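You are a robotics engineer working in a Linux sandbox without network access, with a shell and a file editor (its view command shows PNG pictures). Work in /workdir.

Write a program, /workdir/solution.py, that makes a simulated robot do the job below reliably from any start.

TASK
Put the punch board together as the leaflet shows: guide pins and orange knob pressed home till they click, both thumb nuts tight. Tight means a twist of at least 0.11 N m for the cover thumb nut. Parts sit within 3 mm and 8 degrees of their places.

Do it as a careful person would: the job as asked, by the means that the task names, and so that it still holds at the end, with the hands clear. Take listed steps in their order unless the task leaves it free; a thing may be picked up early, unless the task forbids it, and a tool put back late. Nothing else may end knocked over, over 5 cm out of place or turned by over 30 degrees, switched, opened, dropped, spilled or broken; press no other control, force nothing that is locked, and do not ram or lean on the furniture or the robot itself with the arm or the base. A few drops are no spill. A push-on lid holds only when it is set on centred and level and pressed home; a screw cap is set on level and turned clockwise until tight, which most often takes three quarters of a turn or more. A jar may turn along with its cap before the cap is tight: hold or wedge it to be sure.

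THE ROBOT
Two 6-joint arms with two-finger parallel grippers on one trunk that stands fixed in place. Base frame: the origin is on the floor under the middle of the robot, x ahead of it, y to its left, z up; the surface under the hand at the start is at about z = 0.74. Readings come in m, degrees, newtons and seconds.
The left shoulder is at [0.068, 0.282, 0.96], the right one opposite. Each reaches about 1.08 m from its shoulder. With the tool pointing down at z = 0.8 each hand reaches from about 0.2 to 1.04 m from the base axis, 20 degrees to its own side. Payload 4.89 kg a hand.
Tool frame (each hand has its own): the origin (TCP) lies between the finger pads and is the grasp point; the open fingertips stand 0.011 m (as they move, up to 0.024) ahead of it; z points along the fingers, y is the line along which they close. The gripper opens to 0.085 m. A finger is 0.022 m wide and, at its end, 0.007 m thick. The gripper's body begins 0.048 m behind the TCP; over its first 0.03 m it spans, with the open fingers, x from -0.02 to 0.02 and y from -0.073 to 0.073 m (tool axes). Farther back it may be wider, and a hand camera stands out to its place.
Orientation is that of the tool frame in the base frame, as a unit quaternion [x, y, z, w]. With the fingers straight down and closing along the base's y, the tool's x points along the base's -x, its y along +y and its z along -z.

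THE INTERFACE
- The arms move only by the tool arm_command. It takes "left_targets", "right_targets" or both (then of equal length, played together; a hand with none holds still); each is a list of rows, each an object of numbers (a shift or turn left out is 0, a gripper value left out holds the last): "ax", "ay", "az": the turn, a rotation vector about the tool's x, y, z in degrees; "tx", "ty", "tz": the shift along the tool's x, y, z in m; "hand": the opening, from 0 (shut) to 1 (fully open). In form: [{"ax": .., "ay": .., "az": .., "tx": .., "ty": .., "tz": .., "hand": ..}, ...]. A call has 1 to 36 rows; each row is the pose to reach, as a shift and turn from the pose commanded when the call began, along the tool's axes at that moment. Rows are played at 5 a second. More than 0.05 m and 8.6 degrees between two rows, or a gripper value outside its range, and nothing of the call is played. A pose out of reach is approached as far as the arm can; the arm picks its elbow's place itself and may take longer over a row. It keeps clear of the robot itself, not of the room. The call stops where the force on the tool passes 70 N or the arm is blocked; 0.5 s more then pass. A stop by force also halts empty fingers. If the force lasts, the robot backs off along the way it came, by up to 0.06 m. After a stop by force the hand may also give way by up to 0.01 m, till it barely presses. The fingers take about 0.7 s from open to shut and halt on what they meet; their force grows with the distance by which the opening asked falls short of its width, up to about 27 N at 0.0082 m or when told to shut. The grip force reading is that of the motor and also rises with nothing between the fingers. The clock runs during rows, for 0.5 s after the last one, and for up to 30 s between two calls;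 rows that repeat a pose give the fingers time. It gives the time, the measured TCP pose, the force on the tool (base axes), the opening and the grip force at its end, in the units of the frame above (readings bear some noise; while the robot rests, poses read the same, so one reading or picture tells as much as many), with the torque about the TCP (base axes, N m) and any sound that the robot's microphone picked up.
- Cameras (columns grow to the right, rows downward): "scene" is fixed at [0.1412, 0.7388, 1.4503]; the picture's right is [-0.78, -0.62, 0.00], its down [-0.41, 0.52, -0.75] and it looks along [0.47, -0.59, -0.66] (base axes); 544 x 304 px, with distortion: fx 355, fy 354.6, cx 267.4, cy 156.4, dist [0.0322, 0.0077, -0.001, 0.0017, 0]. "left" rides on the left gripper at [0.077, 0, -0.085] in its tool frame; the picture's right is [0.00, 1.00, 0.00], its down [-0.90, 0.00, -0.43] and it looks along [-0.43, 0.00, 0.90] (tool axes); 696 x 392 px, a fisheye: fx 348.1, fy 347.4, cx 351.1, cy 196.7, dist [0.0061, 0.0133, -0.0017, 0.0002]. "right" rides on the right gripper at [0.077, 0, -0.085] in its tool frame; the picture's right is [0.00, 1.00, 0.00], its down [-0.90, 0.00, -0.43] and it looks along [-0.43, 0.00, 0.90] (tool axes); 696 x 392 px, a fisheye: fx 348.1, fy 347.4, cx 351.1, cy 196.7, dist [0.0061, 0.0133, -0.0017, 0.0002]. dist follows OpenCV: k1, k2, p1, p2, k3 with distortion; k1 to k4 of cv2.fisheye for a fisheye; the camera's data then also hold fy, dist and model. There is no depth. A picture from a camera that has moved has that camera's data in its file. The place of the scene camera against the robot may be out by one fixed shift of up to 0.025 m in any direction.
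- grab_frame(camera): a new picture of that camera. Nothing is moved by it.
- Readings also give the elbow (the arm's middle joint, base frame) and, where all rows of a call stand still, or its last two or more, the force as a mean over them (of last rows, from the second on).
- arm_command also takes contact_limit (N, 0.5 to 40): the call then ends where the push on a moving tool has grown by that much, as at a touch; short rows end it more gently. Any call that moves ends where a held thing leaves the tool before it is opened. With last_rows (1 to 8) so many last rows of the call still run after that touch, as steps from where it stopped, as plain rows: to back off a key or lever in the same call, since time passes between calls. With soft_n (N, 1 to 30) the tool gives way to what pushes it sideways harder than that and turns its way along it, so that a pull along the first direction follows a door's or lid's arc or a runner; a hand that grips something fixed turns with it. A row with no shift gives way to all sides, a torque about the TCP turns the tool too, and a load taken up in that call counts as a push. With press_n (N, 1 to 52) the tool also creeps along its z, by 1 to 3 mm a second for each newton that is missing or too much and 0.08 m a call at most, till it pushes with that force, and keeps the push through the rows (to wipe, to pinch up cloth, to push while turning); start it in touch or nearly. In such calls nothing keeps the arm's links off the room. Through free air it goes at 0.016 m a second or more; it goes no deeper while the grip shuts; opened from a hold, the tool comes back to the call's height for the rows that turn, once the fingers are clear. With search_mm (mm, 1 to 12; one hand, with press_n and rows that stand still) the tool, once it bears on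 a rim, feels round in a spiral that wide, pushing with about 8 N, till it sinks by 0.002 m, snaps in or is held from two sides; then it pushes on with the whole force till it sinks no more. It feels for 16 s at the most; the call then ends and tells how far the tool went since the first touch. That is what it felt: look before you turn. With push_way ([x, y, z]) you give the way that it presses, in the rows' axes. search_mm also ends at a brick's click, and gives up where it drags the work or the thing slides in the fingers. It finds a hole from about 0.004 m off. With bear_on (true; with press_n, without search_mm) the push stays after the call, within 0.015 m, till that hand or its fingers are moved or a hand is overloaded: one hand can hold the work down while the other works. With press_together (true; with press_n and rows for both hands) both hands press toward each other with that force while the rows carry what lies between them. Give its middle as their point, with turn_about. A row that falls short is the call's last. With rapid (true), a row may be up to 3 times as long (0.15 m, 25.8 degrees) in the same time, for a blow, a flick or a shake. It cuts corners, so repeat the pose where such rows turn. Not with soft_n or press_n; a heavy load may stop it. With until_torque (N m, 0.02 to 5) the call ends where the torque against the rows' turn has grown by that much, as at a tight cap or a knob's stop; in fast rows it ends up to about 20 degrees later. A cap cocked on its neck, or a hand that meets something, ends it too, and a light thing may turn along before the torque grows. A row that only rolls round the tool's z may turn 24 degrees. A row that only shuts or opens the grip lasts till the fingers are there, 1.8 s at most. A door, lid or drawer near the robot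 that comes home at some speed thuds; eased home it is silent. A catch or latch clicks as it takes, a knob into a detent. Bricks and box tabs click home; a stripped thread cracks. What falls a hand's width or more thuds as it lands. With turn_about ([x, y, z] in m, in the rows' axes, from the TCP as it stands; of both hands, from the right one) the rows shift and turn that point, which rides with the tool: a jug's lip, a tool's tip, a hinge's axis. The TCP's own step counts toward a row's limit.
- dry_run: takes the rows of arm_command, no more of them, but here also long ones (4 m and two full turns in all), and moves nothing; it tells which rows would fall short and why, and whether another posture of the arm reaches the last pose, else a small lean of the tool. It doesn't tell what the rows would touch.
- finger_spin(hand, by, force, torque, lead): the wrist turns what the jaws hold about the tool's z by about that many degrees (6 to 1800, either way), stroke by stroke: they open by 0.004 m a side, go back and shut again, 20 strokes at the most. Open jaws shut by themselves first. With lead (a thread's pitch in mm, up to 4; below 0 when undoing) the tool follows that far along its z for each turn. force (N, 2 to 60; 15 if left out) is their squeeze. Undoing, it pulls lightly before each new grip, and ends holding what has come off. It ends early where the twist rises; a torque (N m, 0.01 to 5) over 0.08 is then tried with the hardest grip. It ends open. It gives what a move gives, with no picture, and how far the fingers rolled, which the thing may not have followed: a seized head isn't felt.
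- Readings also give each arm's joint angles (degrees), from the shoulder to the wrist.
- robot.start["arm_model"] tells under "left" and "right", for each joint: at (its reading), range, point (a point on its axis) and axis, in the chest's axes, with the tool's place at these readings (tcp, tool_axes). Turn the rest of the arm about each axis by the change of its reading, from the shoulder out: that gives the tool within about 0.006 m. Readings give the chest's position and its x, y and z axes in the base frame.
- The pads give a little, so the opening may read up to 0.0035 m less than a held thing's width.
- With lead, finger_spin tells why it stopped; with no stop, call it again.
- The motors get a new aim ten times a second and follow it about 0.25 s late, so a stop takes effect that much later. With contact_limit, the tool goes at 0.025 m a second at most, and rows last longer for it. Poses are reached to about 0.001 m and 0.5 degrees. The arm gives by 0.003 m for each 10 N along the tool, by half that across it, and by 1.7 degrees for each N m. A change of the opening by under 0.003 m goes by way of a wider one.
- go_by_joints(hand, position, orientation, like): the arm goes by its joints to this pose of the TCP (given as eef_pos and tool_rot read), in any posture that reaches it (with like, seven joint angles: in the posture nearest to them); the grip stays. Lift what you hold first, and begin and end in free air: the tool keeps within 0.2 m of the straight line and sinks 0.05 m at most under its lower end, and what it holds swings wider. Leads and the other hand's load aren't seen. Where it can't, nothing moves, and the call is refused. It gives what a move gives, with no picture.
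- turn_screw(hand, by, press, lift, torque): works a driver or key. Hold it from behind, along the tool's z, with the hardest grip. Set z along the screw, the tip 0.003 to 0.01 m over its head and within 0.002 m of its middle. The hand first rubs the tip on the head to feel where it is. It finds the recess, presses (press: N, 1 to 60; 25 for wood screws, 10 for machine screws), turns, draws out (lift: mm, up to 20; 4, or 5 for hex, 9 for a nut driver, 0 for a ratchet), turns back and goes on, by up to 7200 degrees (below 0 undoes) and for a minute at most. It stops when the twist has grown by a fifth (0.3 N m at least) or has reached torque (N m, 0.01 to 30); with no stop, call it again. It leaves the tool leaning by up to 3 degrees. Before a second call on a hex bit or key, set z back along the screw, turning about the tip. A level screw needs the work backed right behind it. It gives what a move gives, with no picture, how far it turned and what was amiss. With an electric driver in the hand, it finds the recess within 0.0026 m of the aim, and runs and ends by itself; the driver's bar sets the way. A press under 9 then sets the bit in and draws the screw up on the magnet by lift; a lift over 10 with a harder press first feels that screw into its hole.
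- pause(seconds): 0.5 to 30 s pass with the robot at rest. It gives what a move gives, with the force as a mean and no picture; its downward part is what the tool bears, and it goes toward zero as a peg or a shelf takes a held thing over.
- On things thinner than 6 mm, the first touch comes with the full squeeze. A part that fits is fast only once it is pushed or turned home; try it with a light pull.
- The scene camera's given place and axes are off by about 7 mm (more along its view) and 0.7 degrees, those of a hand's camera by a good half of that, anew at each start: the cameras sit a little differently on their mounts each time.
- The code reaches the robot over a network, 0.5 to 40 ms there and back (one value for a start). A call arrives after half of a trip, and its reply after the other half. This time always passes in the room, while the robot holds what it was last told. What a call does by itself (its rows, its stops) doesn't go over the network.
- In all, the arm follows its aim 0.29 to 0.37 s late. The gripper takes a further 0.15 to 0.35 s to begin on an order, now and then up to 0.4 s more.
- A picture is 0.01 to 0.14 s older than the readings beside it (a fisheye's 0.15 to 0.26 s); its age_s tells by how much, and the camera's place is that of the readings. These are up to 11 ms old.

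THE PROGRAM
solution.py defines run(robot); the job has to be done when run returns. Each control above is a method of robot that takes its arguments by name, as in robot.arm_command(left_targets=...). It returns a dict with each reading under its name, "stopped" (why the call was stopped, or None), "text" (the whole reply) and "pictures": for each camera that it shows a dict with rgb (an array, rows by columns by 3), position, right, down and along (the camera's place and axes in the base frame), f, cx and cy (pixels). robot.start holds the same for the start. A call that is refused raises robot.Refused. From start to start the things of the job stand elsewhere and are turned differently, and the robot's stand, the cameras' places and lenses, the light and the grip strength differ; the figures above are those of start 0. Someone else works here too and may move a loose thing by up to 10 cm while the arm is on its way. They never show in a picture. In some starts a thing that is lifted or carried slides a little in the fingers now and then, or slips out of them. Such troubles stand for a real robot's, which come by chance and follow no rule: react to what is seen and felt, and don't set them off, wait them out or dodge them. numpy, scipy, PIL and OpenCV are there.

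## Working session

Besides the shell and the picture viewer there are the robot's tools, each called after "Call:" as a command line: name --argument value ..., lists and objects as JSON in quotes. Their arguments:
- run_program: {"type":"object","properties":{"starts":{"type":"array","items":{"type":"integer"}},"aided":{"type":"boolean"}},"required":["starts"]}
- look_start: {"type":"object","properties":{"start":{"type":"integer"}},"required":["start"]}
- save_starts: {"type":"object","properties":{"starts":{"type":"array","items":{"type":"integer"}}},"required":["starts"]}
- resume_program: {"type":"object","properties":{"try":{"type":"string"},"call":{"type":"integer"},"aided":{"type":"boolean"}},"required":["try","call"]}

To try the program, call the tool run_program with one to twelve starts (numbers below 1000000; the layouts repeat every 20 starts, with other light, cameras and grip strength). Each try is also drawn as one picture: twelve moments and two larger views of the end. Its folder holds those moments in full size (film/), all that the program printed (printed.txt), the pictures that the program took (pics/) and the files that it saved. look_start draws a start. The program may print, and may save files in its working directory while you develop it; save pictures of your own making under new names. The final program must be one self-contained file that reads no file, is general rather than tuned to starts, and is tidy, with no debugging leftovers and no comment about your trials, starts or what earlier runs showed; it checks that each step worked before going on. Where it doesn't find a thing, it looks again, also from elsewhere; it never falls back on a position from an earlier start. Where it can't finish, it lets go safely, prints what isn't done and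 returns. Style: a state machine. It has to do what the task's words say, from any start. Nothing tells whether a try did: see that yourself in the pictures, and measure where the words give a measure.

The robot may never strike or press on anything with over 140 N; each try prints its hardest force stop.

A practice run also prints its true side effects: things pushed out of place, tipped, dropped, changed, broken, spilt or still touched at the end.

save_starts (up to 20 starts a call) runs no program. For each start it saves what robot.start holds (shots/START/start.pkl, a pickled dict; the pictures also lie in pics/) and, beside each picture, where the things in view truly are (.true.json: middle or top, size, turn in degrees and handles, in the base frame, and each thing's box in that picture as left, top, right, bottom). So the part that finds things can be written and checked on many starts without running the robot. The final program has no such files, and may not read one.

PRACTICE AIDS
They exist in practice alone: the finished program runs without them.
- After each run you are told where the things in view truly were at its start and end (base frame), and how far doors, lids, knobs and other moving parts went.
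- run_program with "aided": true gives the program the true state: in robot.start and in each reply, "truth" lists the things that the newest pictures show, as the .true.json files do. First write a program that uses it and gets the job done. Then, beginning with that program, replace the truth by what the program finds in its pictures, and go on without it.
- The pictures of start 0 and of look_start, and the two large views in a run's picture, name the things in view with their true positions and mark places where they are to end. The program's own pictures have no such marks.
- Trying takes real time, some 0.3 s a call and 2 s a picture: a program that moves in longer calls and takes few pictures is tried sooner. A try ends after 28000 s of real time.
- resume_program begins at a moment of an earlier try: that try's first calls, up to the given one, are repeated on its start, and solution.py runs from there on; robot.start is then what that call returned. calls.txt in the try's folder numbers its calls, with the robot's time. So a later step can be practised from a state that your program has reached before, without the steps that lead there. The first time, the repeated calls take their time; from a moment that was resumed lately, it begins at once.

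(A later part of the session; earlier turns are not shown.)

```bash
cd /workdir && cat src/f_cell.py src/g_find.py; cat build.py
```

```text
# ---------------------------------------------------------------- moving about the table

CRUISE = TABLE + 170


class Cell:
    """The two arms, and what is known of the things on the table."""

    def __init__(self, robot):
        self.robot = robot
        self.arms = [Arm(robot, "left"), Arm(robot, "right")]
        self.base = Thing("base", base_shape())
        self.leaflet = Thing("leaflet", leaflet_shape())
        self.boards = [Thing("board with the pins", board_shape(PIN_STANDS)),
                       Thing("board with the stylus", board_shape([STYLUS_STAND], [PUNCH_REST]))]
        self.parts = leaflet_parts()
        self.held = None

    def things(self, *but):
        everything = [self.base, self.leaflet, *self.boards, *self.parts]
        return [thing for thing in everything if thing.pose is not None and thing not in (self.held, *but)]

    def terrain(self, part, margin=0):
        """The terrain without the part."""
        return Terrain(self.things(part, self.leaflet), margin)

    def bodies(self, arm, tool, width):
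        """The shapes and poses of the hand and of what it holds."""
        hand = [(hand_shape(round(width)), tool)]
        return hand + [(self.held.shape, tool @ self.held.in_hand)] if arm.holding else hand

    def clearances(self, arm, tool, width, *but):
        """How much room the hand, the wrist and what the hand holds have towards each solid near them."""
        room, joints = [], arm.posture(tool)[3]
        for shape, pose in self.bodies(arm, tool, width):
            room.append([apply(pose, shape.skin)[:, 2].min() - TABLE])
            for thing in self.things(*but):
                there = inv(pose) @ thing.pose
                if shape.distances(apply(there, [thing.shape.middle])).min() < thing.shape.radius + 40:
                    room.append(thing.shape.distances(apply(inv(there), shape.skin)).min(0))
                    room.append(shape.distances(apply(there, thing.shape.skin)).min(0))
        room.append([thing.shape.distances(apply(inv(thing.pose), joints)).min() - 70 for thing in self.things(*but)])
        return np.concatenate(room)

    def travel(self, arm, goal, width=None):
        """Takes the hand to a pose in free air, over and round what is in the way. The other arm makes room."""
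        for other in self.arms:
            if other is not arm and goal is not arm.home and gap(other.tool, other.home)[0] > 20:
                self.travel(other, other.home)

        def above(pose, farthest=np.inf):
            x, y, z = pose[:3, 3]
            return arm.drawn_in(placed(pose, (min(x, farthest), y, max(z, CRUISE))))

        def room(route):
            widest = max(arm.width, width or 0)
            return min(min(self.clearances(arm, pose, widest).min(), 30 if arm.reaches(pose, -4) else 5)
                       for pose in arm.path(route, 25)[2:])

        routes = [[goal], [above(arm.aim), above(goal), goal],
                  [above(arm.aim), above(arm.aim, 650), above(goal, 650), above(goal), goal]]
        routes = [[b for a, b in zip([arm.aim] + route, route) if b is goal or gap(a, b)[0] > 1 < gap(b, goal)[0]]
                  for route in routes]
        route = next((route for route in routes if room(route) > 25), None) or max(routes, key=room)
        arm.move(*route, step=24 if arm.holding else 42, rest=2, width=width)

    def low_route(self, arm, goal, bow, terrain):
        """Poses close above the terrain on a line, bowed to one side, that ends over the goal. Gives its cost too."""
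        poses = np.array([arm.aim, *arm.path([placed(goal, (*goal[:2, 3], arm.aim[2, 3]))], 13)])
        count = np.arange(len(poses))
        aside = bow * np.cross(UP, (goal - arm.aim)[:3, 3])
        poses[:, :3, 3] += np.outer(np.sin(np.pi * count / count[-1]), aside)
        skin = np.vstack([apply(pose, shape.skin) for shape, pose in self.bodies(arm, np.eye(4), arm.width)])
        lowest = self.held.headroom + np.array([pose[2, 3] - terrain.clearance(apply(pose, skin)) for pose in poses])
        lowest[[0, -1]] = np.maximum(lowest[[0, -1]], (arm.aim[2, 3], goal[2, 3]))
        poses[:, 2, 3] = (lowest - 14 * np.maximum(np.abs(count - count[:, None]) - 0.5, 0)).max(1)
        outwards = min(poses[[0, -1], 0, 3]) - poses[:, 0, 3].min()
        beyond = sum(not arm.reaches(pose, -4) for pose in poses)
        return (poses[:, 2, 3].mean() + 10 * abs(bow) + 0.3 * outwards + 20 * beyond), poses

    def convey(self, arm, goal):
        """Takes what the hand holds to a pose over the goal, slowly and low, so that it can't fall far."""
        terrain = self.terrain(self.held, 12)
        routes = [self.low_route(arm, goal, bow, terrain) for bow in (0, 0.12, -0.12, 0.25, -0.25, 0.4, -0.4)]
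        for _, poses in sorted(routes, key=lambda route: route[0]):
            route = [arm.drawn_in(pose) for pose in poses]
            log('   route', len(route), np.array([p[2, 3] for p in route[::3]]).round(), min(self.clearances(arm, pose, arm.width).min() for pose in route))  #DEV
            if all(self.clearances(arm, pose, arm.width).min() > 6 for pose in route):
                arm.move(route[0], step=8, rest=0)
                return arm.move(*route[1:], step=16, rest=2)
        return self.travel(arm, arm.drawn_in(shift(z=40) @ goal))

    def look(self, arm, target, distance, yaw, pitch=0.0, roll=0.0):
        """A view of the target; yaw counts from the arm's own way to it. The hand leans as its reach demands."""
        frame = shift(*target) @ turn(z=heading(target - arm.shoulder))
        for farther, lean in product((0, 40, 90, 150), (0, 6, -6, 12, -12, 18, -20, 24, 32, 40)):
            tool = frame @ turn(y=-lean) @ viewpoint(np.zeros(3), distance + farther, yaw, pitch, roll)
            width = None if arm.holding else 85
            if arm.reaches(tool, 15) and self.clearances(arm, tool, width or arm.width).min() > 28:
                self.travel(arm, tool, width)
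                return [arm.view()]
        return []

    def nearer_arm(self, point):
        return min(self.arms, key=lambda arm: np.linalg.norm(point - arm.shoulder))

    def look_over(self, target, distance, yaw=0.0, arm=None):
        """Two views of the target, from either side."""
        arm = arm or self.nearer_arm(target)
        return [view for roll in (22, -22) for view in self.look(arm, target, distance, yaw, 0, roll)]

    def sweep(self, offset):
        """Views of all the table within reach; each offset gives other viewpoints."""
        views = []
        for arm in self.arms:
            stops = [(610 - 0.4 * offset, -20), (760 - 0.4 * offset, -15), (885, 10)]
            for y in (490 + offset, 280 + offset, 80 + offset):
                for x, pitch in stops:
                    self.travel(arm, arm.drawn_in(shift(x, y * arm.sign, TABLE + 195) @ turn(y=-pitch) @ DOWN), 85)
                    views.append(arm.view())
                stops.reverse()
        return views


# ---------------------------------------------------------------- finding things

LEVEL = (5, 5, 0.01, 0.01, 0.01, 5)
LOOSE = (5, 5, 5, 12, 12, 12)
NEAR = (4, 2.5, 1.5)
GLIMPSED, SEEN = 0.41, 0.48


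def best_views(views, point, count):
    """The views that show a point from nearest and most from above."""
    showing = [view for view in views if view.shows(view.project(point), 15)]
    return sorted(showing, key=lambda view: np.square(view.eye - point).sum() / (view.eye - point)[2])[:count]


class Finder(Cell):
    """Finds the things in views of the table."""

    def guess_base(self, views):
        return Relief(views, (400, -400), (1100, 400), 3).search(self.base.shape, UPRIGHT, 3)

    def follow_base(self, views):
        """Moves the base and what is built on it to where the views show it. Tells whether they do."""
        hiding = [part for part in self.parts if part.pose is not None]
        views = best_views(views, self.base.middle, 6) or views
        pose, score = fit(self.base.shape, self.base.pose, views, LEVEL, others=hiding)
        if score < 0.66:
            anew = best_fit(self.base.shape, self.guess_base(views), views, LEVEL, others=hiding)
            pose, score = anew if anew[1] > score + 0.1 else (pose, score)
        log('base', pose, score)  #DEV
        if score > SEEN:
            self.move_base(pose)
        return score > SEEN

    def move_base(self, pose):
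        for thing in self.things():
            if thing.done:
                thing.pose = pose @ inv(self.base.pose) @ thing.pose
        self.base.pose = pose

    def find_leaflet(self, views):
        shape, (x, y) = self.leaflet.shape, self.base.pose[:2, 3]
        relief, fits = Relief(views, (x + 80, y - 300), (x + 400, y + 300), 4), [(None, 0.3)]
        for guess in relief.search(shape, shift(z=5) @ turn(z=-90) @ turn(x=60), 3, 80):
            near = best_views(views, guess[:3, 3], 6)
            pose = fit(shape, guess, near, LEVEL)[0]
            fits.append(best_fit(shape, [pose @ shift(x=x) for x in range(-96, 97, 8)], near, LEVEL, (8, 4, 2)))
        self.leaflet.pose = max(fits, key=lambda f: f[1])[0]
        log('leaflet', *max(fits, key=lambda f: f[1]))  #DEV

    def find_boards(self, views):
        guesses = Relief(views, (400, -700), (1100, 700), 4).search(board_shape(), UPRIGHT, 3, 180)
        for board in self.boards:
            fits = [best_fit(board.shape, (pose, pose @ turn(z=180)), best_views(views, pose[:3, 3], 6), LEVEL)
                    for pose in guesses]
            log(board.name, *[x for f in fits for x in f])  #DEV
            board.pose = max([(board.pose, 0.55), *fits], key=lambda f: f[1])[0]

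    def has_moved(self, board, views):
        """Whether the views should show the board where it was, and don't."""
        shown = board.pose is not None and sum(Trace(view, board.shape, board.pose).share for view in views) > 0.5
        return shown and fit(board.shape, board.pose, views, LEVEL, others=self.things(self.leaflet))[1] < 0.12

    def mask_known(self, views, *but):
        """Marks the leaflet and the edges of the other known things in the views."""
        known = self.things(self.leaflet, *but)
        for view in views:
            for thing in known:
                trace, stroke = Trace(view, thing.shape, thing.pose, known), thing.shape.stroke
                view.explain(apply(thing.pose, trace.points), stroke * trace.tangents @ thing.pose[:3, :3].T)
            if self.leaflet.pose is not None:
                view.mask(self.leaflet.shape, self.leaflet.pose, 1)
        return views

    def lies_free(self, part, pose, terrain):
        """Whether the part could lie there: on something, and not within something."""
        middle, skin = apply(pose, [part.shape.middle]), apply(pose, part.shape.skin)
        larger = [thing for thing in self.things(part) if thing.shape.radius >= part.shape.radius or not thing.done]
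        return (skin[:, 2].min() > TABLE - 7 and terrain.clearance(skin) < 12 and
                all(thing.shape.distances(apply(inv(thing.pose), middle)).min() > 1.5 for thing in larger))

    def around(self, part, point, distance=90):
        """The things that may hide a part."""
        return [thing for thing in self.things(part, self.leaflet)
                if thing.shape.distances(apply(inv(thing.pose), [point])).min() < distance]

    def credit(self, part, pose, score, views):
        """A fit's score; less if the part hardly shows, lies sunk in something or is of another colour."""
        colour, others = tint(part.shape, pose, views), self.around(part, apply(pose, part.shape.middle), 40)
        shown = sum(Trace(view, part.shape, pose, others).share for view in views) / max(1, 0.45 * len(views))
        sunk = max([0] + [-1 - thing.shape.distances(apply(inv(thing.pose) @ pose, part.shape.skin)).min()
                          for thing in others if abs(pose[2, 2]) < 0.96])
        log('   rec', part.name, pose, score, colour, shown, sunk, part.doubts(pose))  #DEV
        if np.all((part.tints[0] < colour) & (colour < part.tints[1])):
            return (score + part.likeness(pose, views)) * min(1, shown) - 0.03 * sunk - 0.06 * part.doubts(pose)
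        return 0.0

    def recognise(self, part, pose, views):
        """The pose near this one that fits the views best, and how far it can be believed."""
        middle = apply(pose, part.shape.middle)
        others = self.around(part, middle, 40)

        def best_of(*guesses):
            return best_fit(part.shape, guesses, views, LOOSE, others=others)

        pose, score = best_of(pose, *(part.turned(pose, by) for by in part.doubles))
        if score > 0.25:
            steps = np.vstack([np.diag([0, 0, 4, 14, 14, 0])[2:5] * way for way in (1, -1)])
            pose, score = best_of(pose, *(about(middle, nudge(step)) @ pose for step in steps))
            pose, score = best_of(pose, *(part.turned(pose, by) for by in part.doubles))
        return pose, self.credit(part, pose, score, views)

    def free_stands(self, part):
        """The poses that the part would have in the stands that are made for it and hold no other."""
        poses = [board.pose @ shift(x, y, 6)
                 for board, stands, kind in zip(self.boards, (PIN_STANDS, [STYLUS_STAND]), (Pin, Stylus))
                 for x, y, *_ in stands if isinstance(part, kind) and board.pose is not None]
        return [pose for pose in poses if all(gap(pose, other.pose)[0] > 10 for other in self.things(part))]

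    def fit_in_stand(self, part, stand, views):
        return fit(part.shape, stand, views, (1, 1, 0.3, 1, 1, 1), NEAR, self.around(part, stand[:3, 3], 40), stand)

    def find_in_stand(self, part, views):
        for stand in self.free_stands(part):
            pose, score = self.fit_in_stand(part, stand, best_views(views, apply(stand, part.shape.middle), 5))
            log('   stand', part.name, pose, score)  #DEV
            if score > 0.3 + 0.1 * part.doubts(pose):
                return pose
        return None

    def find_lying(self, part, views, relief, enough, leaning):
        """The part's best pose anywhere. Less usual ways to lie are tried till the fit is good enough."""
        best, best_score, terrain = None, SEEN, self.terrain(part, 2)
        for rests, count in ((part.rests, 10), (part.fallen, 5), (leaning, 4 if part.round else 1)):
            fits = []
            for rest in rests:
                span = 0 if part.round and rest is UPRIGHT else 360
                guesses = relief.search(part.shape, part.resting(rest), 60, span)
                for pose in islice((p for p in guesses if self.lies_free(part, shift(z=4) @ p, terrain)), count):
                    near = best_views(views, apply(pose, part.shape.middle), 4)
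                    pose, score = fit(part.shape, pose, near, LOOSE)
                    fits.append((pose, score + part.likeness(pose, near), near))
            for pose, score, near in sorted(fits, key=lambda f: -f[1])[:6]:
                if score > best_score - 0.15:
                    pose, score = self.recognise(part, pose, near)
                    if score > best_score and self.lies_free(part, pose, terrain):
                        best, best_score = pose, score
            if best_score > enough:
                break
        log('found', part.name, best, best_score)  #DEV
        return best

    def find_parts(self, parts, views, low=(0, -780), high=(1180, 780), enough=0.58):
        """Looks for the parts on a patch of the table; most thoroughly for the first of them."""
        for part in parts:
            part.pose = None
        front = min(thing.pose[0, 3] for thing in self.things(self.leaflet, *self.parts)) - 230
        relief = Relief(self.mask_known(views), (max(low[0], front), low[1]), high, 1.5, self.things(self.leaflet))
        for part in parts:
            part.pose = self.find_in_stand(part, views)
        for part in sorted(parts, key=lambda part: -part.shape.radius):
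            if part.pose is None:
                part.pose = self.find_lying(part, views, relief, enough, part.leaning * (part is parts[0]))

    def laid_flat(self, part, pose, views):
        """The best fit among the poses near this one in which the part rests on level ground."""
        middle, small = apply(pose, part.shape.middle), isinstance(part, Spring)
        spun = pose @ turn(z=heading(pose[2, :2]) - 90) if part.round else pose
        ground = np.median(self.terrain(part).under(apply(pose, part.shape.skin)))
        offsets = ((0, 0), (1.8, 0), (-0.9, 1.6), (-0.9, -1.6)) if part.round else ((0, 0),)
        guesses = []
        for rest in part.rests + part.fallen:
            up = spun[:3, :3] @ rest[2, :3]
            up = -up if part.twin_ends and up[2] < 0 else up
            if small or angle(up, UP) < (60 if part.round else 20):
                flat = about(middle, swing(up, UP)) @ spun
                flat = shift(z=ground - apply(flat, part.shape.skin)[:, 2].min()) @ flat
                yaws = (0,) if rest is UPRIGHT else range(0, 180, 20) if small else (0, 5, -5)
                guesses += [shift(*by) @ about(middle, turn(z=yaw)) @ flat for by in offsets for yaw in yaws]
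        return best_fit(part.shape, guesses, views, LEVEL, NEAR, self.around(part, middle, 40))

    def measure(self, part, views):
        """The part's pose, how well the views show it, and whether it lies flat."""
        pose, score = self.recognise(part, part.pose, views)
        for stand in self.free_stands(part):
            if np.linalg.norm((stand - pose)[:3] @ (*part.shape.middle, 1)) < 4:
                return self.fit_in_stand(part, stand, views)[0], score, True
        fits = [self.laid_flat(part, near, views) for near in (part.pose, pose)]
        flat, flat_score = max(fits, key=lambda f: f[1])
        skin = apply(pose, part.shape.skin)
        level = self.terrain(part, 1).under(skin).max() - self.terrain(part, -1).under(skin).min() < 1
        log('   flat', flat, flat_score, level)  #DEV
        if flat is not None and flat_score > score - (0.2 if level else 0.06):
            return flat, max(score, self.credit(part, flat, flat_score, views)), True
        return pose, score, False


"""build.py [final] | [RUN:CALL ...] [extra.py]"""
import sys,glob,pickle,re
src=''.join(open(f).read() for f in sorted(glob.glob('/workdir/src/*.py')))
a=sys.argv[1:]
if a and a[0]=='final': out=''.join(l for l in src.splitlines(True) if '#DEV' not in l)
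else:
    out=src+'\n\n'+open('/workdir/dev/devlog.py').read();R=[]
    for x in a:
        if ':' in x:
            run,n=x.split(':');S=pickle.load(open(f'/workdir/runs/{run}/dump.pkl','rb'))['snaps'];s=[s for s in S if s['n']==int(n)][-1]
            t=[float(l.split()[1]) for l in open(f'/workdir/runs/{run}/calls.txt') if l.split()[0]==n][0]
            print(s['state'],s['part'],t);R.append((t,s))
    if R: out+='_RESUME=%r\n'%pickle.dumps(R)
    if a and a[-1].endswith('.py'): out+=open(a[-1]).read()
open('/workdir/solution.py','w').write(out);compile(out,'s','exec')
```

```bash
cd /workdir && cat src/b_shapes.py; cat tmp/kh.py; ls runs | tail -30
```

```text
# ---------------------------------------------------------------- the things of the job

TABLE = 740.0
DOWN = turn(y=180)
CAMERA = shift(77, 0, -85) @ turn(y=-25.5) @ turn(z=90)


def base_shape():
    plate, pocket = box(-129.8, 129.8, -93.9, 93.9), box(-25, 25, 18.9, 68.9)
    s = Shape(3).solid(plate, 0, 4.6).frame(plate, 0, 10).outline(pocket, 10).outline(pocket, 4.6)
    for side in (box(-129.8, -25, -93.9, 93.9), box(25, 129.8, -93.9, 93.9),
                 box(-26, 26, -93.9, 18.9), box(-26, 26, 68.9, 93.9)):
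        s.solid(side, 0, 10)
    for x in (-50, 50):
        s.rod(x, 55, 3, 10, 62, False).ring(x, 55, 10, 3).ring(x, 55, 64, 1.4)
    for x in (-117, 117):
        s.rod(x, 55, 3, 10, 16, False).ring(x, 55, 10, 3)
    for x in -25.4 * np.arange(1, 5):
        s.line((x, -64, 10), (x, 13, 10), LIGHT_LINE).ring(x, -71.1, 10, 3.9, LIGHT_LINE)
    s.line((8, 12, 10), (94, -74, 10), DARK_LINE).line((-129, 16, 10), (129, 16, 10))
    return s.prism(box(102.2, 121.8, 73.2, 92.8), 10, 32).ring(112, 83, 32, 7.2)


def die_shape():
    plate, block = box(-23.9, 23.9, -23.9, 23.9), box(-23.9, 23.9, -2, 23.9)
    s = Shape().solid(plate, 0, 4.9).solid(block, 0, 14.8)
    s.outline(plate, 0.5).outline(box(-23.9, 23.9, -23.9, -2), 4.9).outline(block, 14.8)
    for side in (-1, 1):
        for y, low, high in ((-23.9, 0.5, 4.9), (-2, 4.9, 14.8), (23.9, 0.5, 14.8)):
            s.line((23.9 * side, y, low), (23.9 * side, y, high))
        s.ring(13 * side, 10.9, 14.8, 3.5).line((0, -17.3, 4.9), (14.2 * side, -2, 4.9))
    return s


def punch_shape():
    s = Shape().prism(box(-22, 22, -10.6, 11), 19.1, 29).prism(box(-15, 15, -27.8, -10.6), 19.1, 29)
    s.prism([(0, -26.8), (12.9, -13.4), (-12.9, -13.4)], 0, 19.1).rod(0, -14.9, 5, 29, 35)
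    return s.ring(0, -14.9, 35.5, 3.6).ring(-13, 0, 29, 3.7).ring(13, 0, 29, 3.7)


def cover_shape():
    s = Shape(2).frame(box(-62, 62, -25.9, 25.9), 30, 33.3).ring(0, -4.9, 33.3, 16.7)
    for side in (box(-62, -14, -25.9, 25.9), box(14, 62, -25.9, 25.9), box(-15, 15, -25.9, -19), box(-15, 15, 9, 25.9)):
        s.solid(side, 30, 33.3)
    s.prism(box(-38, 38, 23, 25.9), 0.9, 30).prism(box(-38, 38, -25.9, -23), 0.9, 30)
    for x in (-50, 50):
        s.prism(box(x - 11.7, x + 11.7, -1.7, 21.7), 0, 30).ring(x, 10, 33.3, 4.55)
    return s


def fence_shape():
    return Shape(2).prism(box(-51.3, 51.3, -12.8, 12.8), 0, 9.7).ring(-28.5, 0, 9.7, 4.05).ring(38.5, 0, 9.7, 3.85)


def pin_shape():
    return Shape(shiny=True).rod(0, 0, 3, 2, 35.5, False).ring(0, 0, 0, 1.5).ring(0, 0, 37.5, 1.5)


def spring_shape():
    return Shape(1).rod(0, 0, 5.8, 0.3, 13.5).ring(0, 0, 0.3, 4.5).ring(0, 0, 13.5, 4.5)


def nut_shape():
    s = Shape().rod(0, 0, 9, 0, 3).rod(0, 0, 11, 3, 13).ring(0, 0, 14, 10)
    return s.ring(0, 0, 0, 3.3).ring(0, 0, 14, 3.3)


def knob_shape():
    return Shape().rod(0, 0, 15, 0, 21.4).rod(0, 0, 13.1, 21.4, 25, False).ring(0, 0, 25, 13.1).ring(0, 0, 0, 5.4)


def stylus_shape():
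    s = Shape(2).rod(0, 0, 6, 0, 72, False).rod(0, 0, 1.1, 92, 103, False)
    return s.ring(0, 0, 0, 6).ring(0, 0, 91, 3).ring(0, 0, 105, 2.2)


def leaflet_shape():
    s = Shape(6).solid(box(-210, 210, -4, 300), -4, 0).solid(box(-210, 210, 75, 225), -130, 0)
    s.outline(box(-210, 210, 0, 300), 0)
    for y in (8, 95, 182, 269):
        s.line((-201.5, y, 0), (201.5, y, 0), DARK_LINE)
    for x, low in ((-201.5, 8), (-100.7, 8), (0, 95), (100.7, 95), (201.5, 8)):
        s.line((x, low, 0), (x, 269, 0), DARK_LINE)
    return s


def board_shape(stands=(), blocks=()):
    s = Shape(4).prism(box(-130, 130, -120, 120), 0, 6)
    s.spacing = 1.5
    for x, y, half, top, bore in stands:
        s.prism(box(x - half, x + half, y - half, y + half), 6, top).ring(x, y, top, bore)
    for outline, top in blocks:
        s.prism(outline, 6, top)
    return s


def fingertips(width):
    """How far the fingertips stand ahead of the TCP."""
    return np.sqrt(57.15 ** 2 - (width / 2 - 5.7) ** 2) - 32.8


@cache
def hand_shape(width, whole=True):
    """The fingers at an opening and, if whole, the gripper's body, the camera and the wrist too."""
    s, y, tip = Shape(5), width / 2, fingertips(width)
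    for half, inner, outer, low, high in ((11, y, y + 7.5, tip - 38, tip), (7.5, y + 7, y + 14, tip - 42, tip - 7),
                                          (19.5, y, y + 32, tip - 58, tip - 42),
                                          (19.5, 0.6 * y, min(73, y + 48), -60, tip - 55)):
        s.prism(box(-half, half, inner, outer), low, high).prism(box(-half, half, -outer, -inner), low, high)
    if whole:
        s.spacing = 15
        s.prism(box(-20, 20, -73, 73), -78, -48).prism(box(-38, 38, -60, 60), -145, -78)
        s.prism(box(30, 100, -24, 24), -125, -72).rod(0, 0, 48, -300, -145)
    return s


import glob,re,numpy as np
for d in sorted(glob.glob('runs/01[35678]*/log.txt')+glob.glob('runs/02[03-9]*/log.txt')+glob.glob('runs/03*/log.txt')):
    cur=None;o=[];sh=''
    for l in open(d):
        m=re.search(r'STATE (\w+) (.*)',l)
        if m: cur=m.groups();continue
        m=re.search(r'stem, hole \[(.*?)\] \[(.*?)\]',l)
        if m: a,b=(np.array(x.split(),float) for x in m.groups());sh='d=%s %.1f'%((a-b)[:2].round(1),np.linalg.norm((a-b)[:2]))
        m=re.search(r'\] +(home|again|searched|snap|dab) (\S+)',l)
        if m and 'knob' in cur[1]: o.append(m[1][:2]+'%.1f'%float(m[2])+'*'*l.strip().endswith('True'))
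    if o: print(d[5:17],sh,*o[:12])
019_start121
019_start122
019_start123
019_start124
019_start125
019_start126
019_start127
019_start128
019_start129
020_start122
020_start127
021_start122
022_start122
023_start130
023_start131
023_start132
023_start133
023_start134
023_start135
023_start136
023_start137
023_start138
023_start139
024_start134
025_start134
026_start134
027_start134
028_start134
029_start132
030_start132
```

```bash
cd /workdir && cat src/h_plan.py; cat dev/devlog.py; cat dev/flow.py
```

```text
# ---------------------------------------------------------------- planning a grasp

Plan = namedtuple("Plan", "cost arm source hold target slack width opening", defaults=(np.inf,) + (None,) * 7)
LEANS = (0, 4, -4, 9, -9, 15, -15, 22, -22, 30, -30, 38, -38, 45, -45, 52, -52)
ALL_LEANS = tuple(range(-165, 181, 15))


class Planner(Finder):
    """Chooses the arm and the hold that take a part from where it lies to where it is wanted."""

    def __init__(self, robot):
        super().__init__(robot)
        self.tried = []

    def seat_of(self, part):
        return (part.host or self.base).pose @ part.seat

    def follow_hosts(self):
        """Moves the parts that are built on another part along with it."""
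        for part in self.parts:
            if part.done and part.host:
                part.pose = self.seat_of(part) if part.host in self.things() else None

    @staticmethod
    def hold(grip, way, floor, lying, terrain):
        """The tool's pose on a part, as deep as the floor and the terrain under its poses allow, and its weakness."""
        frame, height, width = grip
        tips = way @ shift(z=min(height / 2 + 3, 16))
        corners = [(a, side * (width / 2 + out), 0) for a in (-11, 0, 11) for side in (-1, 1) for out in (2, 13)]
        tips = shift(z=max(0, floor - apply(tips, corners)[:, 2].min())) @ tips
        for pose in lying:
            up = (pose @ tips)[2, :3] * (1, 0, 1)
            tips = tips @ shift(*up * max(0, 1.6 - terrain.clearance(apply(pose @ tips, corners))) / (up @ up + 1e-6))
        touched = apply(inv(tips) @ frame, np.outer(np.arange(-height / 2, height / 2, 0.25), UP))
        bite = 0.25 * np.sum((np.abs(touched[:, 0]) < 11) & (touched[:, 2] < 0))
        return tips @ shift(z=-fingertips(width)), 25 / bite ** 2 if bite > 2.4 else np.inf

    def strain(self, arm, tool, rise):
        """How awkward it is for the arm to come down to a pose; infinite if it can't. What was tried counts worse."""
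        tilt, raised = angle(tool[:3, 2], -UP), shift(z=rise) @ tool
        if tilt > 56 or abs(tool[2, 1]) > 0.66 or not (arm.reaches(tool) and arm.reaches(raised)):
            return np.inf
        stretch, _, roll, _ = arm.posture(raised)
        tried = sum(np.all(np.less(gap(tool, other), (6, 12))) for other in self.tried)
        return (tilt / 30) ** 2 + 4 * tool[2, 1] ** 2 + (roll / 220) ** 2 + max(0, stretch - 795) / 30 + 1.5 * tried

    def squeeze(self, arm, tool, opening, part):
        """How tight it is round the hand on its way down to a pose; infinite if it would touch something."""
        room = np.concatenate([self.clearances(arm, shift(z=z) @ tool, opening, part) for z in (0, 15)])
        return 0.5 * np.exp(-room / 2).sum() if room.min() > 0.7 else np.inf

    def easiest(self, arm, options, opening, part, bound):
        """The best of some options, each a cost, a tool pose and more, once the room round the hand is counted."""
        best = (bound,)
        for cost, tool, *more in sorted(options, key=lambda option: option[0]):
            if cost >= best[0]:
                break
            cost += self.squeeze(arm, tool, opening, part)
            if cost < best[0]:
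                best = (cost, tool, *more)
        return best if len(best) > 1 else None

    def puts(self, arm, part, hold, targets, most_slack, cost):
        """The options to put a part down. A round part that is laid on its side had best point at the robot."""
        for target, slack in product(targets, {0, most_slack / 2, most_slack}):
            tool = shift(z=slack) @ target @ hold
            averted = part.round * (1 - target[2, 2]) * max(0, target[0, 2] + 0.85)
            yield cost + slack / 6 + 3 * averted + self.strain(arm, tool, part.stroke + 5), tool, target, slack

    def plan(self, part, targets, seated, leans, asides=(0,), plays=(14, 7)):
        """The best way to one of the targets; the hand may lean, stand aside and leave more or less play."""
        best, sources, terrain = Plan(), part.equals(part.pose), self.terrain(part, 1)
        sides = (90,) if part.round else (90, -90)
        for aside, lean, grip, side in product(asides, leans, part.grips, sides):
            way, width = grip.frame @ turn(z=side) @ turn(y=lean) @ DOWN @ shift(x=aside), grip.width
            floor = part.floor - part.slack * (abs(lean) > 25) if seated else -np.inf
            holds = [(source, *self.hold(grip, way, floor, [source] if seated else [targets[0], source], terrain))
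                     for source in sources if (source @ way)[2, 2] < -0.55]
            for arm in self.arms:
                picks = [(weakness + self.strain(arm, source @ hold, 20), source @ hold, source, hold)
                         for source, hold, weakness in holds]
                for play in plays:
                    extra = abs(lean) / 100 * seated + abs(aside) / 10 + 4 / play
                    pick = self.easiest(arm, picks, width + play, part, best.cost - extra)
                    if not pick:
                        continue
                    cost, _, source, hold = pick
                    if hand_shape(round(width + 3)).distances(apply(inv(hold), part.shape.skin)).min() > 0.5:
                        puts = self.puts(arm, part, hold, targets, part.slack * seated, cost + extra)
                        put = self.easiest(arm, puts, width + 8, part, best.cost)
                        best = Plan(put[0], arm, source, hold, *put[2:], width, width + play) if put else best
        return best

    def free_spot(self, part):
        """A level place with room for the part, as handy for both arms as there is."""
        middle, radius = np.mean([board.pose[:3, 3] for board in self.boards], 0), round(part.shape.radius)
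        spots = np.array([middle + (x, y, 0) for x in range(-130, 130, 10) for y in range(-420, 421, 10)])
        spots[:, 2] = self.terrain(part, radius + 12).under(spots)
        level = (spots[:, 2] < self.terrain(part, -radius).under(spots) + 1) & (spots[:, 2] < TABLE + 8)
        room = np.hstack([thing.shape.distances(apply(inv(thing.pose), spots + 5 * UP))[:, int(thing in self.boards):]
                          for thing in self.things(part)]).min(1) - radius
        far = np.max([np.linalg.norm((spots - arm.shoulder)[:, :2], axis=1) for arm in self.arms], 0)
        away = np.linalg.norm(spots - part.middle, axis=1)
        return spots[np.argmin(1000 * ~level + 8 * np.maximum(45 - room, 0) + np.maximum(far, 800) + 0.2 * away)]

    def plan_to_seat(self, part):
        return self.plan(part, part.equals(self.seat_of(part)), True, LEANS[:1] if isinstance(part, Nut) else LEANS)

    def plan_to_table(self, part):
        """A plan to lay the part down at a handy spot: the right way up, or else as near to that as can be."""
        ways = sorted((rest for rest in part.rests[1:] + part.fallen if rest[2, 2] < 0.7), key=lambda rest: -rest[2, 2])
        spot = shift(*self.free_spot(part))
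        for asides, plays in (((0,), (14, 7)), ((0, 8, -8, 9.7, -9.7, 15, -15), (9, 4))):
            for rest in (part.rests[0], *ways):
                targets = [spot @ turn(z=yaw) @ part.resting(rest) for yaw in range(0, 360, 30)]
                if part.round and rest is not UPRIGHT:
                    targets = [target @ turn(z=90) for target in targets]
                plan = self.plan(part, targets, False, LEANS if rest[2, 2] > 0.7 else ALL_LEANS, asides, plays)
                if plan.arm:
                    return plan
        return Plan()

    def off_leaflet(self, points):
        leaflet = self.leaflet
        return np.inf if leaflet.pose is None else leaflet.shape.distances(apply(inv(leaflet.pose), points)).min(1)

    def lanes(self, part):
        """The lanes along which shut fingers can push the part: their cost, the fingertips' pose and their stroke."""
        terrain, skin = self.terrain(part), apply(part.pose, part.shape.skin)
        ground, top = terrain.under(skin).min(), skin[:, 2].max()
        room = cv2.distanceTransform(np.uint8(terrain.heights < ground + 2), cv2.DIST_L2, 5)
        walls = [heading(thing.pose[:3, 0]) for thing in self.around(part, part.middle, 40)]
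        if abs(part.pose[2, 1]) > 0.9 and not part.round:       # it stands on its edge, and is best tipped over
            frame = shift(*part.middle[:2], top - 5) @ turn(z=heading(-part.pose[:3, 2]))
            start = frame @ shift(apply(inv(frame), skin)[:, 0].min() - 14)
            yield -50, start @ turn(z=90), (top - ground + 6) * frame[:3, 0]
        for yaw, quarter, length in product([*range(0, 90, 15), *walls], range(0, 360, 90), (12, 22, 40, 70, 110, 160)):
            frame = shift(*part.middle[:2]) @ turn(z=yaw + quarter)
            if room[terrain.cells(apply(frame, [(x, 0, 0) for x in range(length)]))].min() < 1.5:
                continue
            pushed = skin + length * frame[:3, 0]
            gain = np.minimum(room[terrain.cells(pushed)], self.off_leaflet(pushed) / 2).clip(0, 22).mean()
            for aside, (spin, deep, wide) in product((0, 6, -6, 9.5, -9.5), ((90, 8, 11), (0, 11, 7.5))):
                start = frame @ shift(apply(inv(frame), skin)[:, 0].min() - deep - 6, aside)
                swept = [(x, y, 0) for x in range(-deep, length + deep + 8, 2) for y in np.linspace(-wide, wide, 5)]
                z = terrain.under(apply(start, swept)).max() + 0.8
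                z = max(z, ground + (1.6 if spin else 3.6))
                if z < top - 0.7:
                    cost = abs(length - 40) / 30 + abs(aside) / 3 + 30 / wide + 8 / (top - z) - gain
                    yield cost, shift(z=z) @ start @ turn(z=spin), (length + 6) * frame[:3, 0]

    def plan_to_shove(self, part):
        """The arm, and the poses between which its shut fingers push the part to where it has more room."""
        best, lanes = Plan(), sorted(self.lanes(part), key=lambda lane: lane[0])
        for (cost, tips, stroke), spin, lean, arm in product(lanes[:60], (0, 180), (0, 12, 25), self.arms):
            start = about(tips[:3, 3], shift(z=lean / 4.5) @ turn(y=-lean)) @ tips @ turn(z=spin) @ DOWN
            poses = [shift(*share * stroke) @ start @ shift(z=-fingertips(0)) for share in np.linspace(0, 1, 7)]
            cost += lean / 2 + 4 * self.strain(arm, poses[0], 20) + self.strain(arm, poses[-1], 20)
            if cost < best.cost and all(self.clearances(arm, pose, 0, part).min() > 0.4 for pose in poses):
                best = Plan(cost, arm, poses[0], target=poses[-1])
        return best.arm, best.source, best.target

    def plan_from_above(self, part, tool, opening, leans):
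        """The arm, and the pose turned about the part's axis or leaning a little, that is easiest to come down to."""
        best, pivot = Plan(), apply(part.pose, (0, 0, part.shape.skin[:, 2].max()))
        tools = [about(pivot, turn(z=yaw) @ turn(y=lean)) @ tool for yaw in range(0, 360, 30) for lean in leans]
        for arm in self.arms:
            options = [(self.strain(arm, tool, 10) + 0.3 * (arm is not part.arm), tool) for tool in tools]
            found = self.easiest(arm, options, opening, part, best.cost)
            if found:
                best = Plan(found[0], arm, target=found[1])
        return best.arm, best.target


import pickle,time
np.set_printoptions(suppress=True,linewidth=250,precision=2)
_LOG=[];_VIEWS=[];_TRUTH=[];_ST=dict(t=0,n=0,t0=time.time())
def ps(p): return 'None' if p is None else '(%.1f %.1f %.1f | %.1f %.1f %.1f)'%(*p[:3,3],*Rotation.from_matrix(p[:3,:3]).as_euler('ZYX',degrees=True))
def log(*a):
    s='[%d t%.0f v%d] '%(_ST['n'],_ST['t'],len(_VIEWS))+' '.join(ps(x) if getattr(x,'shape',0)==(4,4) else '%.2f'%x if isinstance(x,(float,np.floating)) else str(x) for x in a)
    if _ST.get('echo'): print(s)
    elif _ST.get('live'): open('log.txt','a').write(s+'\n')
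def devnote(arm,r):
    _ST['t']=r.get('t',0)
    if r is not arm.robot.start:
        _ST['n']+=1;_ST['live']=1;open('replies.txt','a').write('#%d %s\n'%(_ST['n'],' | '.join(l for l in r['text'].split('\n') if not l.startswith(('chest','left_' if arm.side=='right' else 'right_','truth')) and 'elbow' not in l and 'allow a turn' not in l and 'angles' not in l)))
def devview(arm,v):
    v.n=len(_VIEWS);v.width=arm.width;v.t=_ST['t'];v.state=_ST.get('state')
    d=dict(v.__dict__);d['rgb']=cv2.imencode('.png',v.rgb)[1];d['blind']=cv2.imencode('.png',v.blind)[1];d['truth']=_ST.get('truth');d.pop('novelty',0);_VIEWS.append(d)
def devwrap(robot):
    g=robot.grab_frame;_ST['truth']=robot.start.get('truth');_ST['live']=1
    class W:
        start=dict({'arm_model':{'left':{'point':[[.06,.42,0]]},'right':{'point':[[.06,-.42,0]]}}},**(robot.start if 'left_eef_pos' in robot.start else robot.pause(seconds=.5)))
        def __getattr__(s,k): return getattr(robot,k)
        def grab_frame(s,**k):
            r=g(**k);_ST['n']+=1;_ST['truth']=r.get('truth');return r
    return W()
def devsave(c):
    log('real',time.time()-_ST['t0'],'cpu',time.process_time())
    pickle.dump(dict(views=_VIEWS,mounts={a.side:a.mount for a in c.arms},snaps=_TRUTH),open('dump.pkl','wb'))


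_KEY={'die':'die b','spring':'spring','notch':'notch','inch':'inch f','centim':'centim','head':'head','thumb':'thumb','knob':'knob','pin':'guide','stylus':'stylus'}
def devtruth(p,near):
    k=[_KEY[k] for k in _KEY if k in p.name][0];tr=[t for t in _ST.get('truth') or [] if k in t['name']]
    if not tr: return ''
    t=min(tr,key=lambda t:np.linalg.norm(np.array(t['centre'])*1000-near[:3,3]));return 'TRUE %s tilt %s z %s'%((np.array(t['centre'])*1000).round(),t['tilt'],t['foot_top_z'])
_RESUME=None
def devstate(j,state):
    _ST['state']=state.__name__;log('STATE',state.__name__,j.part.name if j.part else '')
    simple=lambda o:{k:v for k,v in o.__dict__.items() if v is None or isinstance(v,(np.ndarray,int,float,bool,str,np.bool_))}
    ev=[j.base,j.leaflet,*j.boards,*j.parts]
    _TRUTH.append(dict(n=_ST['n'],v=len(_VIEWS),state=state.__name__,things=[simple(t) for t in ev],job=simple(j),arms=[p.arm and p.arm.side for p in j.parts],mounts=[a.mount for a in j.arms],openings=[a.opening for a in j.arms],
        part=j.part and j.parts.index(j.part),held=bool(j.held),clicked=[a.clicked for a in j.arms],way=j.way and tuple(j.way._replace(arm=j.way.arm.side))))
def devrestore(j,s):
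    A={a.side:a for a in j.arms};j.__dict__.update(s['job'])
    for t,d in zip([j.base,j.leaflet,*j.boards,*j.parts],s['things']): t.__dict__.update({k:v for k,v in d.items() if k!='seat'})
    for p,a in zip(j.parts,s['arms']): p.arm=A.get(a)
    for a,m,o in zip(j.arms,s['mounts'],s['openings']): a.mount=m;a.opening=o
    j.part=None if s['part'] is None else j.parts[s['part']];j.held=j.part if s['held'] else None
    for a,c in zip(j.arms,s.get('clicked',[s['n']==129]*2)): a.clicked=c;a.holding=bool(j.held and j.held.arm is a)
    if s['way']: j.way=Plan(*s['way']);j.way=j.way._replace(arm=A[j.way.arm])
    return getattr(j,s['state'])
def devresume(j,state):
    if not _RESUME: return state
    s=min(pickle.loads(_RESUME),key=lambda r:abs(r[0]-j.robot.start['t']))[1];_ST['n']=s['n'];return devrestore(j,s)

def devtight(j): pass
import sys,glob,re
for d in sorted(glob.glob(f'/workdir/runs/{sys.argv[1]}*')):
    o=[];cur=None
    for l in open(d+'/log.txt'):
        m=re.match(r'\[(\d+) t(\d+) v(\d+)\] STATE (\w+) (.*)',l)
        if m:
            if m[5]!=cur: cur=m[5];o.append([cur,m[1]])
            if m[4] not in('next_part',): o[-1].append(m[4])
        if ' real ' in l: real=l.split('real')[1].strip()
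    print('==',d.split('/')[-1],real)
    for x in o:
        s=' '.join(x[2:]).replace('survey tune_cameras take_stock ','').replace('locate pick grasp carry recover search ','',1)
        if not re.fullmatch(r'locate pick grasp carry insert (release|snap release|settle release|(tighten ?){1,3}) ?check( inspect finish)?|finish|inspect finish',s): print('   ',x[0],'@'+x[1],':',s.replace('locate pick grasp','LPG').replace('carry insert','CI').replace('release check','RC').replace('survey take_stock','SURVEY'))
```

```bash
cd /workdir && python3 tmp/kh.py; grep -n "dab\|stem, hole\|home\|again\|STATE" runs/029_start132/log.txt | head -60
```

```text
013_start41/  ho1.1 sn0.3*
013_start51/  ho1.6 sn0.8*
015_start60/  ho12.1 se7.2 sn6.6 sn6.8 ho11.7 se6.2 sn6.1 sn6.1 ho12.1 se7.0 sn6.6 sn6.2
015_start62/  ho1.7 sn1.0*
015_start64/  ho11.8 se0.8
015_start70/  ho1.3 sn0.1*
015_start72/  ho2.8 sn1.7*
015_start76/  ho4.1 sn2.7 sn-0.2*
015_start77/  ho13.1 se10.3 sn10.6 sn9.7 ho14.1 se12.2 sn12.1 sn12.1 ho13.2 se6.5 sn6.5 sn6.6
015_start78/  ho12.2 se3.8 sn3.5 sn4.1 ho8.6 se3.9 sn3.6 sn4.2
016_start63/ d=[-0.3 -0.8] 0.9 ho0.9 sn1.2 sn1.1
016_start65/ d=[ 1.3 -1. ] 1.6 ho1.3 sn1.5 sn0.1*
016_start66/ d=[-0.1 -1.2] 1.2 ho1.1 sn1.9 sn0.9
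016_start68/ d=[0.4 0.2] 0.5 ho1.5 sn0.5*
016_start73/ d=[-0.1 -0.1] 0.2 ho1.9 sn0.8*
016_start74/ d=[-1.2  0.4] 1.3 ho1.3 sn-0.2*
016_start75/ d=[1.1 0.6] 1.3 ho1.4 sn1.8 sn0.6*
016_start79/ d=[0.7 0.3] 0.8 ho1.1 sn-0.0*
016_start97/ d=[ 0.9 -0.4] 0.9 ho1.0 sn1.3 sn-0.6*
017_start100 d=[ 0.8 -0.2] 0.9 ho1.6 sn0.2*
017_start101 d=[ 1.8 -1.1] 2.1 ho1.6 sn0.5*
017_start103 d=[0.4 0.6] 0.7 ho1.1 sn0.1*
017_start105 d=[-0.4 -1.2] 1.3 ho1.1 sn1.5 sn1.8 ho1.3 sn0.3*
017_start107 d=[0.4 0.4] 0.6 ho1.1 sn0.3*
017_start108 d=[ 2.1 -0.1] 2.1 ho1.7 sn0.3*
017_start109 d=[-0.8 -0.2] 0.9 ho1.4 sn0.1*
018_start110 d=[-1.3 -0.9] 1.5 ho1.3 sn0.4*
018_start111 d=[-1.4  0.4] 1.4 ho1.4 sn0.4*
018_start112 d=[1.  0.2] 1.0 ho1.8 sn0.5*
018_start113 d=[-1.6 -0.6] 1.7 ho2.0 sn0.7*
018_start114 d=[0.4 0.5] 0.6 ho1.7 sn1.9 sn0.0*
018_start115 d=[0.  0.2] 0.2 ho1.2 sn1.5 sn1.1
018_start116 d=[-0.7 -0.5] 0.9 ho1.1 sn0.3*
018_start117 d=[ 0.5 -0.9] 1.0 ho1.3 sn1.4 sn1.5
018_start118 d=[ 0.6 -0.3] 0.7 ho1.2 sn0.2*
018_start119 d=[0.2 0.1] 0.2 ho1.4 sn0.6*
020_start122 d=[-1.8  0.8] 2.0 ho1.2 sn1.2 sn1.9
020_start127 d=[-0.6 -1.2] 1.3 ho1.7 sn0.9*
023_start130 d=[-1.4 -0. ] 1.4 ho1.3 sn0.3*
023_start131 d=[-1.2 -1.7] 2.1 ho1.2 sn0.4*
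023_start132 d=[ 1.4 -2.6] 2.9 ho6.6 ag6.6 se4.9 sn4.8 sn4.1 ho7.9 ag7.8 se7.5 sn4.6 sn4.6
023_start133 d=[-0.3 -0.6] 0.7 ho1.4 sn0.5*
023_start135 d=[ 0.7 -1.1] 1.3 ho1.4 sn1.3 sn-0.1*
023_start136 d=[ 1.1 -2.4] 2.6 ho1.2 sn0.3*
023_start137 d=[-0.3 -0.9] 0.9 ho1.2 sn1.3 sn0.0*
023_start138 d=[ 0.4 -0.1] 0.4 ho1.5 sn0.5*
023_start139 d=[0.3 0.1] 0.3 ho1.2 sn0.2*
029_start132 d=[-0.3 -4.8] 4.8 ho6.3 ag6.3 da6.7 da6.3 da6.7 da6.6 da6.7 da6.6 ho5.9 ag6.0 da6.2 da6.2
030_start132  ho7.5 ag4.9
1:[389 t1147 v0] STATE check right thumb nut
4:[393 t1152 v2] STATE next_part right thumb nut
5:[393 t1152 v2]    stem, hole [ 0.95 -1.18  5.94] [-0.41  1.44  9.98]
6:[393 t1152 v2] STATE locate orange knob
12:[401 t1169 v6] STATE pick orange knob
16:[405 t1181 v7] STATE grasp orange knob
18:[407 t1185 v7] STATE carry orange knob
22:[411 t1196 v8] STATE insert orange knob
23:[414 t1203 v8] home 6.26 [-0.47  0.17] [-0.8  0.   1. ]
25:[416 t1206 v9] again 6.26 [-0.17 -0.13] [-0.8  0.3  1.7]
26:[416 t1206 v9] STATE dab orange knob
27:[419 t1209 v9] dab 6.66 0 [ 0.39 -0.51] [-0.5 -0.7  1.4]
28:[422 t1214 v9] dab 6.26 45 [0.22 0.55] [0.2 0.8 0.8]
29:[425 t1219 v9] dab 6.66 -45 [-0.38 -0.35] [0.2 0.1 0.8]
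30:[428 t1224 v9] dab 6.56 100 [-0.48  0.03] [-1.4  1.   0.5]
31:[431 t1230 v9] dab 6.66 -100 [ 0.96 -0.17] [-0.5  0.1  1.1]
32:[434 t1234 v9] dab 6.56 180 [-0.85  0.02] [ 0.1 -0.8  0.3]
33:[434 t1234 v9] STATE withdraw orange knob
34:[435 t1236 v9] STATE carry orange knob
38:[438 t1238 v10] STATE insert orange knob
39:[441 t1244 v10] home 5.86 [-0.11 -0.87] [-0.2 -0.4  1.4]
41:[443 t1246 v11] again 5.96 [-0.01  0.43] [ 0.5 -0.2  0.8]
42:[443 t1246 v11] STATE dab orange knob
43:[446 t1250 v11] dab 6.16 0 [ 0.45 -0.45] [0.3 0.7 1.2]
44:[449 t1254 v11] dab 6.16 45 [-0.42  0.6 ] [-0.6  0.6  1.7]
45:[452 t1259 v11] dab 5.96 -45 [-0.53  0.01] [-0.2 -0.1  0.6]
46:[455 t1265 v11] dab 6.16 100 [0.27 0.29] [-0.5  1.6  0.3]
47:[458 t1271 v11] dab 6.36 -100 [ 0.42 -0.21] [1.1 0.2 0.5]
48:[461 t1275 v11] dab 6.46 180 [-1.1   0.67] [-0.8  0.1  0.3]
49:[461 t1275 v11] STATE withdraw orange knob
50:[462 t1276 v11] STATE carry orange knob
54:[465 t1278 v12] STATE insert orange knob
55:[468 t1285 v12] home 5.76 [-0.64  0.04] [-0.2  0.5  1.3]
57:[470 t1287 v13] again 5.56 [-0.94  0.34] [ 0.6 -0.8  0.9]
58:[470 t1287 v13] STATE dab orange knob
59:[473 t1291 v13] dab 6.06 0 [-0.08  0.36] [ 0.5 -0.5  1.9]
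60:[476 t1296 v13] dab 6.36 45 [-0.65 -0.08] [-0.8  0.4  0.7]
61:[479 t1301 v13] dab 6.16 -45 [-0.06  0.42] [0.5 0.  0.7]
62:[482 t1306 v13] dab 6.66 100 [-0.26  0.  ] [-0.8 -0.9 -0.2]
63:[485 t1312 v13] dab 6.56 -100 [ 0.59 -0.3 ] [0.  0.5 1. ]
64:[488 t1316 v13] dab 6.46 180 [-0.83  0.69] [-0.4  0.3  0.5]
65:[488 t1316 v13] STATE withdraw orange knob
66:[489 t1318 v13] STATE put_aside orange knob
67:[489 t1318 v13] STATE lay_down orange knob
71:[497 t1335 v14] STATE inspect orange knob
76:[505 t1348 v18] STATE next_part orange knob
77:[505 t1348 v18]    stem, hole [ 0.15 -2.85  5.07] [-0.53  1.47  9.87]
78:[505 t1348 v18] STATE locate orange knob
83:[510 t1363 v20] STATE pick orange knob
87:[514 t1374 v21] STATE grasp orange knob
89:[516 t1378 v21] STATE carry orange knob
93:[519 t1384 v22] STATE insert orange knob
94:[522 t1390 v22] home 5.65 [-0.28  0.27] [-0.5 -1.   0.6]
96:[524 t1393 v23] again 5.55 [-0.08  0.27] [ 0.5 -0.1  1.1]
97:[524 t1393 v23] STATE dab orange knob
98:[527 t1396 v23] dab 5.45 0 [-0.15 -0.69] [ 0.3 -0.3  1.1]
99:[530 t1401 v23] dab 5.65 45 [-0.1  -0.11] [-1.4 -0.5  1.4]
100:[533 t1406 v23] dab 5.75 -45 [0.31 0.67] [0.1 0.1 1.5]
101:[536 t1412 v23] dab 6.05 100 [0.05 0.13] [-0.8  3.8  0.9]
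102:[539 t1418 v23] dab 6.05 -100 [ 1.5  -1.12] [0.2 0.2 0.8]
```

```bash
cd /workdir && grep -n "dab\|stem, hole\|home\|again\|searched\|pressed\|STATE" runs/023_start132/log.txt | awk -F'[][ ]' '$2>330' | head -90
```

```text
264:[332 t730 v110] home 0.04 [0.9 0.1] [ 0.  -0.5  0.7]
265:[332 t730 v110] STATE draw_near head cover
266:[332 t730 v110] STATE settle head cover
267:[333 t732 v110] STATE release head cover
268:[336 t737 v110] STATE check head cover
271:[340 t743 v112] STATE next_part head cover
272:[340 t743 v112] STATE locate left thumb nut
277:[344 t750 v114] STATE pick left thumb nut
281:[348 t758 v115] STATE grasp left thumb nut
283:[350 t762 v115] STATE carry left thumb nut
287:[354 t773 v116] STATE insert left thumb nut
288:[356 t778 v116] home 6.41 [ 0.16 -0.28] [-0.5  0.4 -0.1]
289:[356 t778 v116] STATE tighten left thumb nut
291:[358 t841 v116] STATE tighten left thumb nut
293:[360 t903 v116] STATE tighten left thumb nut
295:[363 t941 v116] STATE check left thumb nut
298:[367 t946 v118] STATE next_part left thumb nut
299:[367 t946 v118] STATE locate right thumb nut
304:[371 t956 v120] STATE pick right thumb nut
308:[375 t964 v121] STATE grasp right thumb nut
310:[377 t967 v121] STATE carry right thumb nut
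314:[380 t976 v122] STATE insert right thumb nut
315:[382 t982 v122] home 6.37 [ 0.72 -0.53] [-0.1 -0.4 -0.1]
316:[382 t982 v122] STATE tighten right thumb nut
318:[384 t1046 v122] STATE tighten right thumb nut
320:[386 t1108 v122] STATE tighten right thumb nut
322:[389 t1147 v122] STATE check right thumb nut
325:[393 t1152 v124] STATE next_part right thumb nut
326:[393 t1152 v124]    stem, hole [ 0.71 -0.99  5.04] [-0.66  1.61  9.15]
327:[393 t1152 v124] STATE locate orange knob
333:[401 t1170 v128] STATE pick orange knob
337:[405 t1185 v129] STATE grasp orange knob
339:[407 t1188 v129] STATE carry orange knob
343:[411 t1199 v130] STATE insert orange knob
344:[414 t1206 v130] home 6.60 [-0.27 -0.04] [-0.6 -0.8  1.2]
346:[416 t1208 v131] again 6.60 [ 0.23 -0.44] [0.1 0.4 0.9]
347:[417 t1225 v131]    pressed 9 [708.7 -68.1 824.8] [-1.15  0.13  7.69] False
349:[421 t1229 v132] searched 4.90 [-0.06 -0.69] [ 0.5 -0.1  1.1]
350:[421 t1229 v132] STATE snap orange knob
351:[422 t1232 v132]    pressed 12 [709.  -68.1 824.5] [-2.24  0.25 10.65] False
353:[425 t1238 v132]    pressed 15 [709.7 -68.1 823.9] [-1.25 -0.41 13.16] False
356:[428 t1240 v133] STATE withdraw orange knob
357:[429 t1242 v133] STATE carry orange knob
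361:[432 t1245 v134] STATE insert orange knob
362:[434 t1250 v134] home 7.90 [-0.68 -1.26] [0.7 0.4 0.3]
364:[436 t1252 v135] again 7.80 [-0.48 -1.06] [0.7 1.  0.8]
365:[437 t1263 v135]    pressed 9 [710.9 -70.1 824.6] [1.91 0.33 7.3 ] False
367:[441 t1269 v136] searched 7.50 [0.93 0.2 ] [-0.4  0.3  0.3]
368:[441 t1269 v136] STATE snap orange knob
369:[442 t1272 v136]    pressed 12 [708.7 -68.7 824.9] [-0.16 -0.13 10.03] False
371:[444 t1276 v136]    pressed 15 [708.5 -68.4 824.7] [ 2.47 -0.78 13.35] False
373:[446 t1279 v136] STATE release orange knob
374:[449 t1284 v136] STATE check orange knob
379:[457 t1298 v140] STATE search orange knob
386:[469 t1314 v146] STATE check orange knob
391:[477 t1332 v150] STATE search orange knob
395:[489 t1348 v156] STATE survey orange knob
397:[527 t1403 v174] STATE take_stock orange knob
414:[527 t1403 v174] STATE survey orange knob
417:[565 t1474 v192] STATE take_stock orange knob
431:[565 t1474 v192] STATE survey orange knob
433:[603 t1549 v210] STATE take_stock orange knob
448:[603 t1549 v210] STATE survey orange knob
450:[641 t1624 v228] STATE take_stock orange knob
466:[641 t1624 v228] STATE survey orange knob
474:[641 t1624 v228] STATE give_up orange knob
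475:[641 t1624 v228] STATE finish orange knob
```

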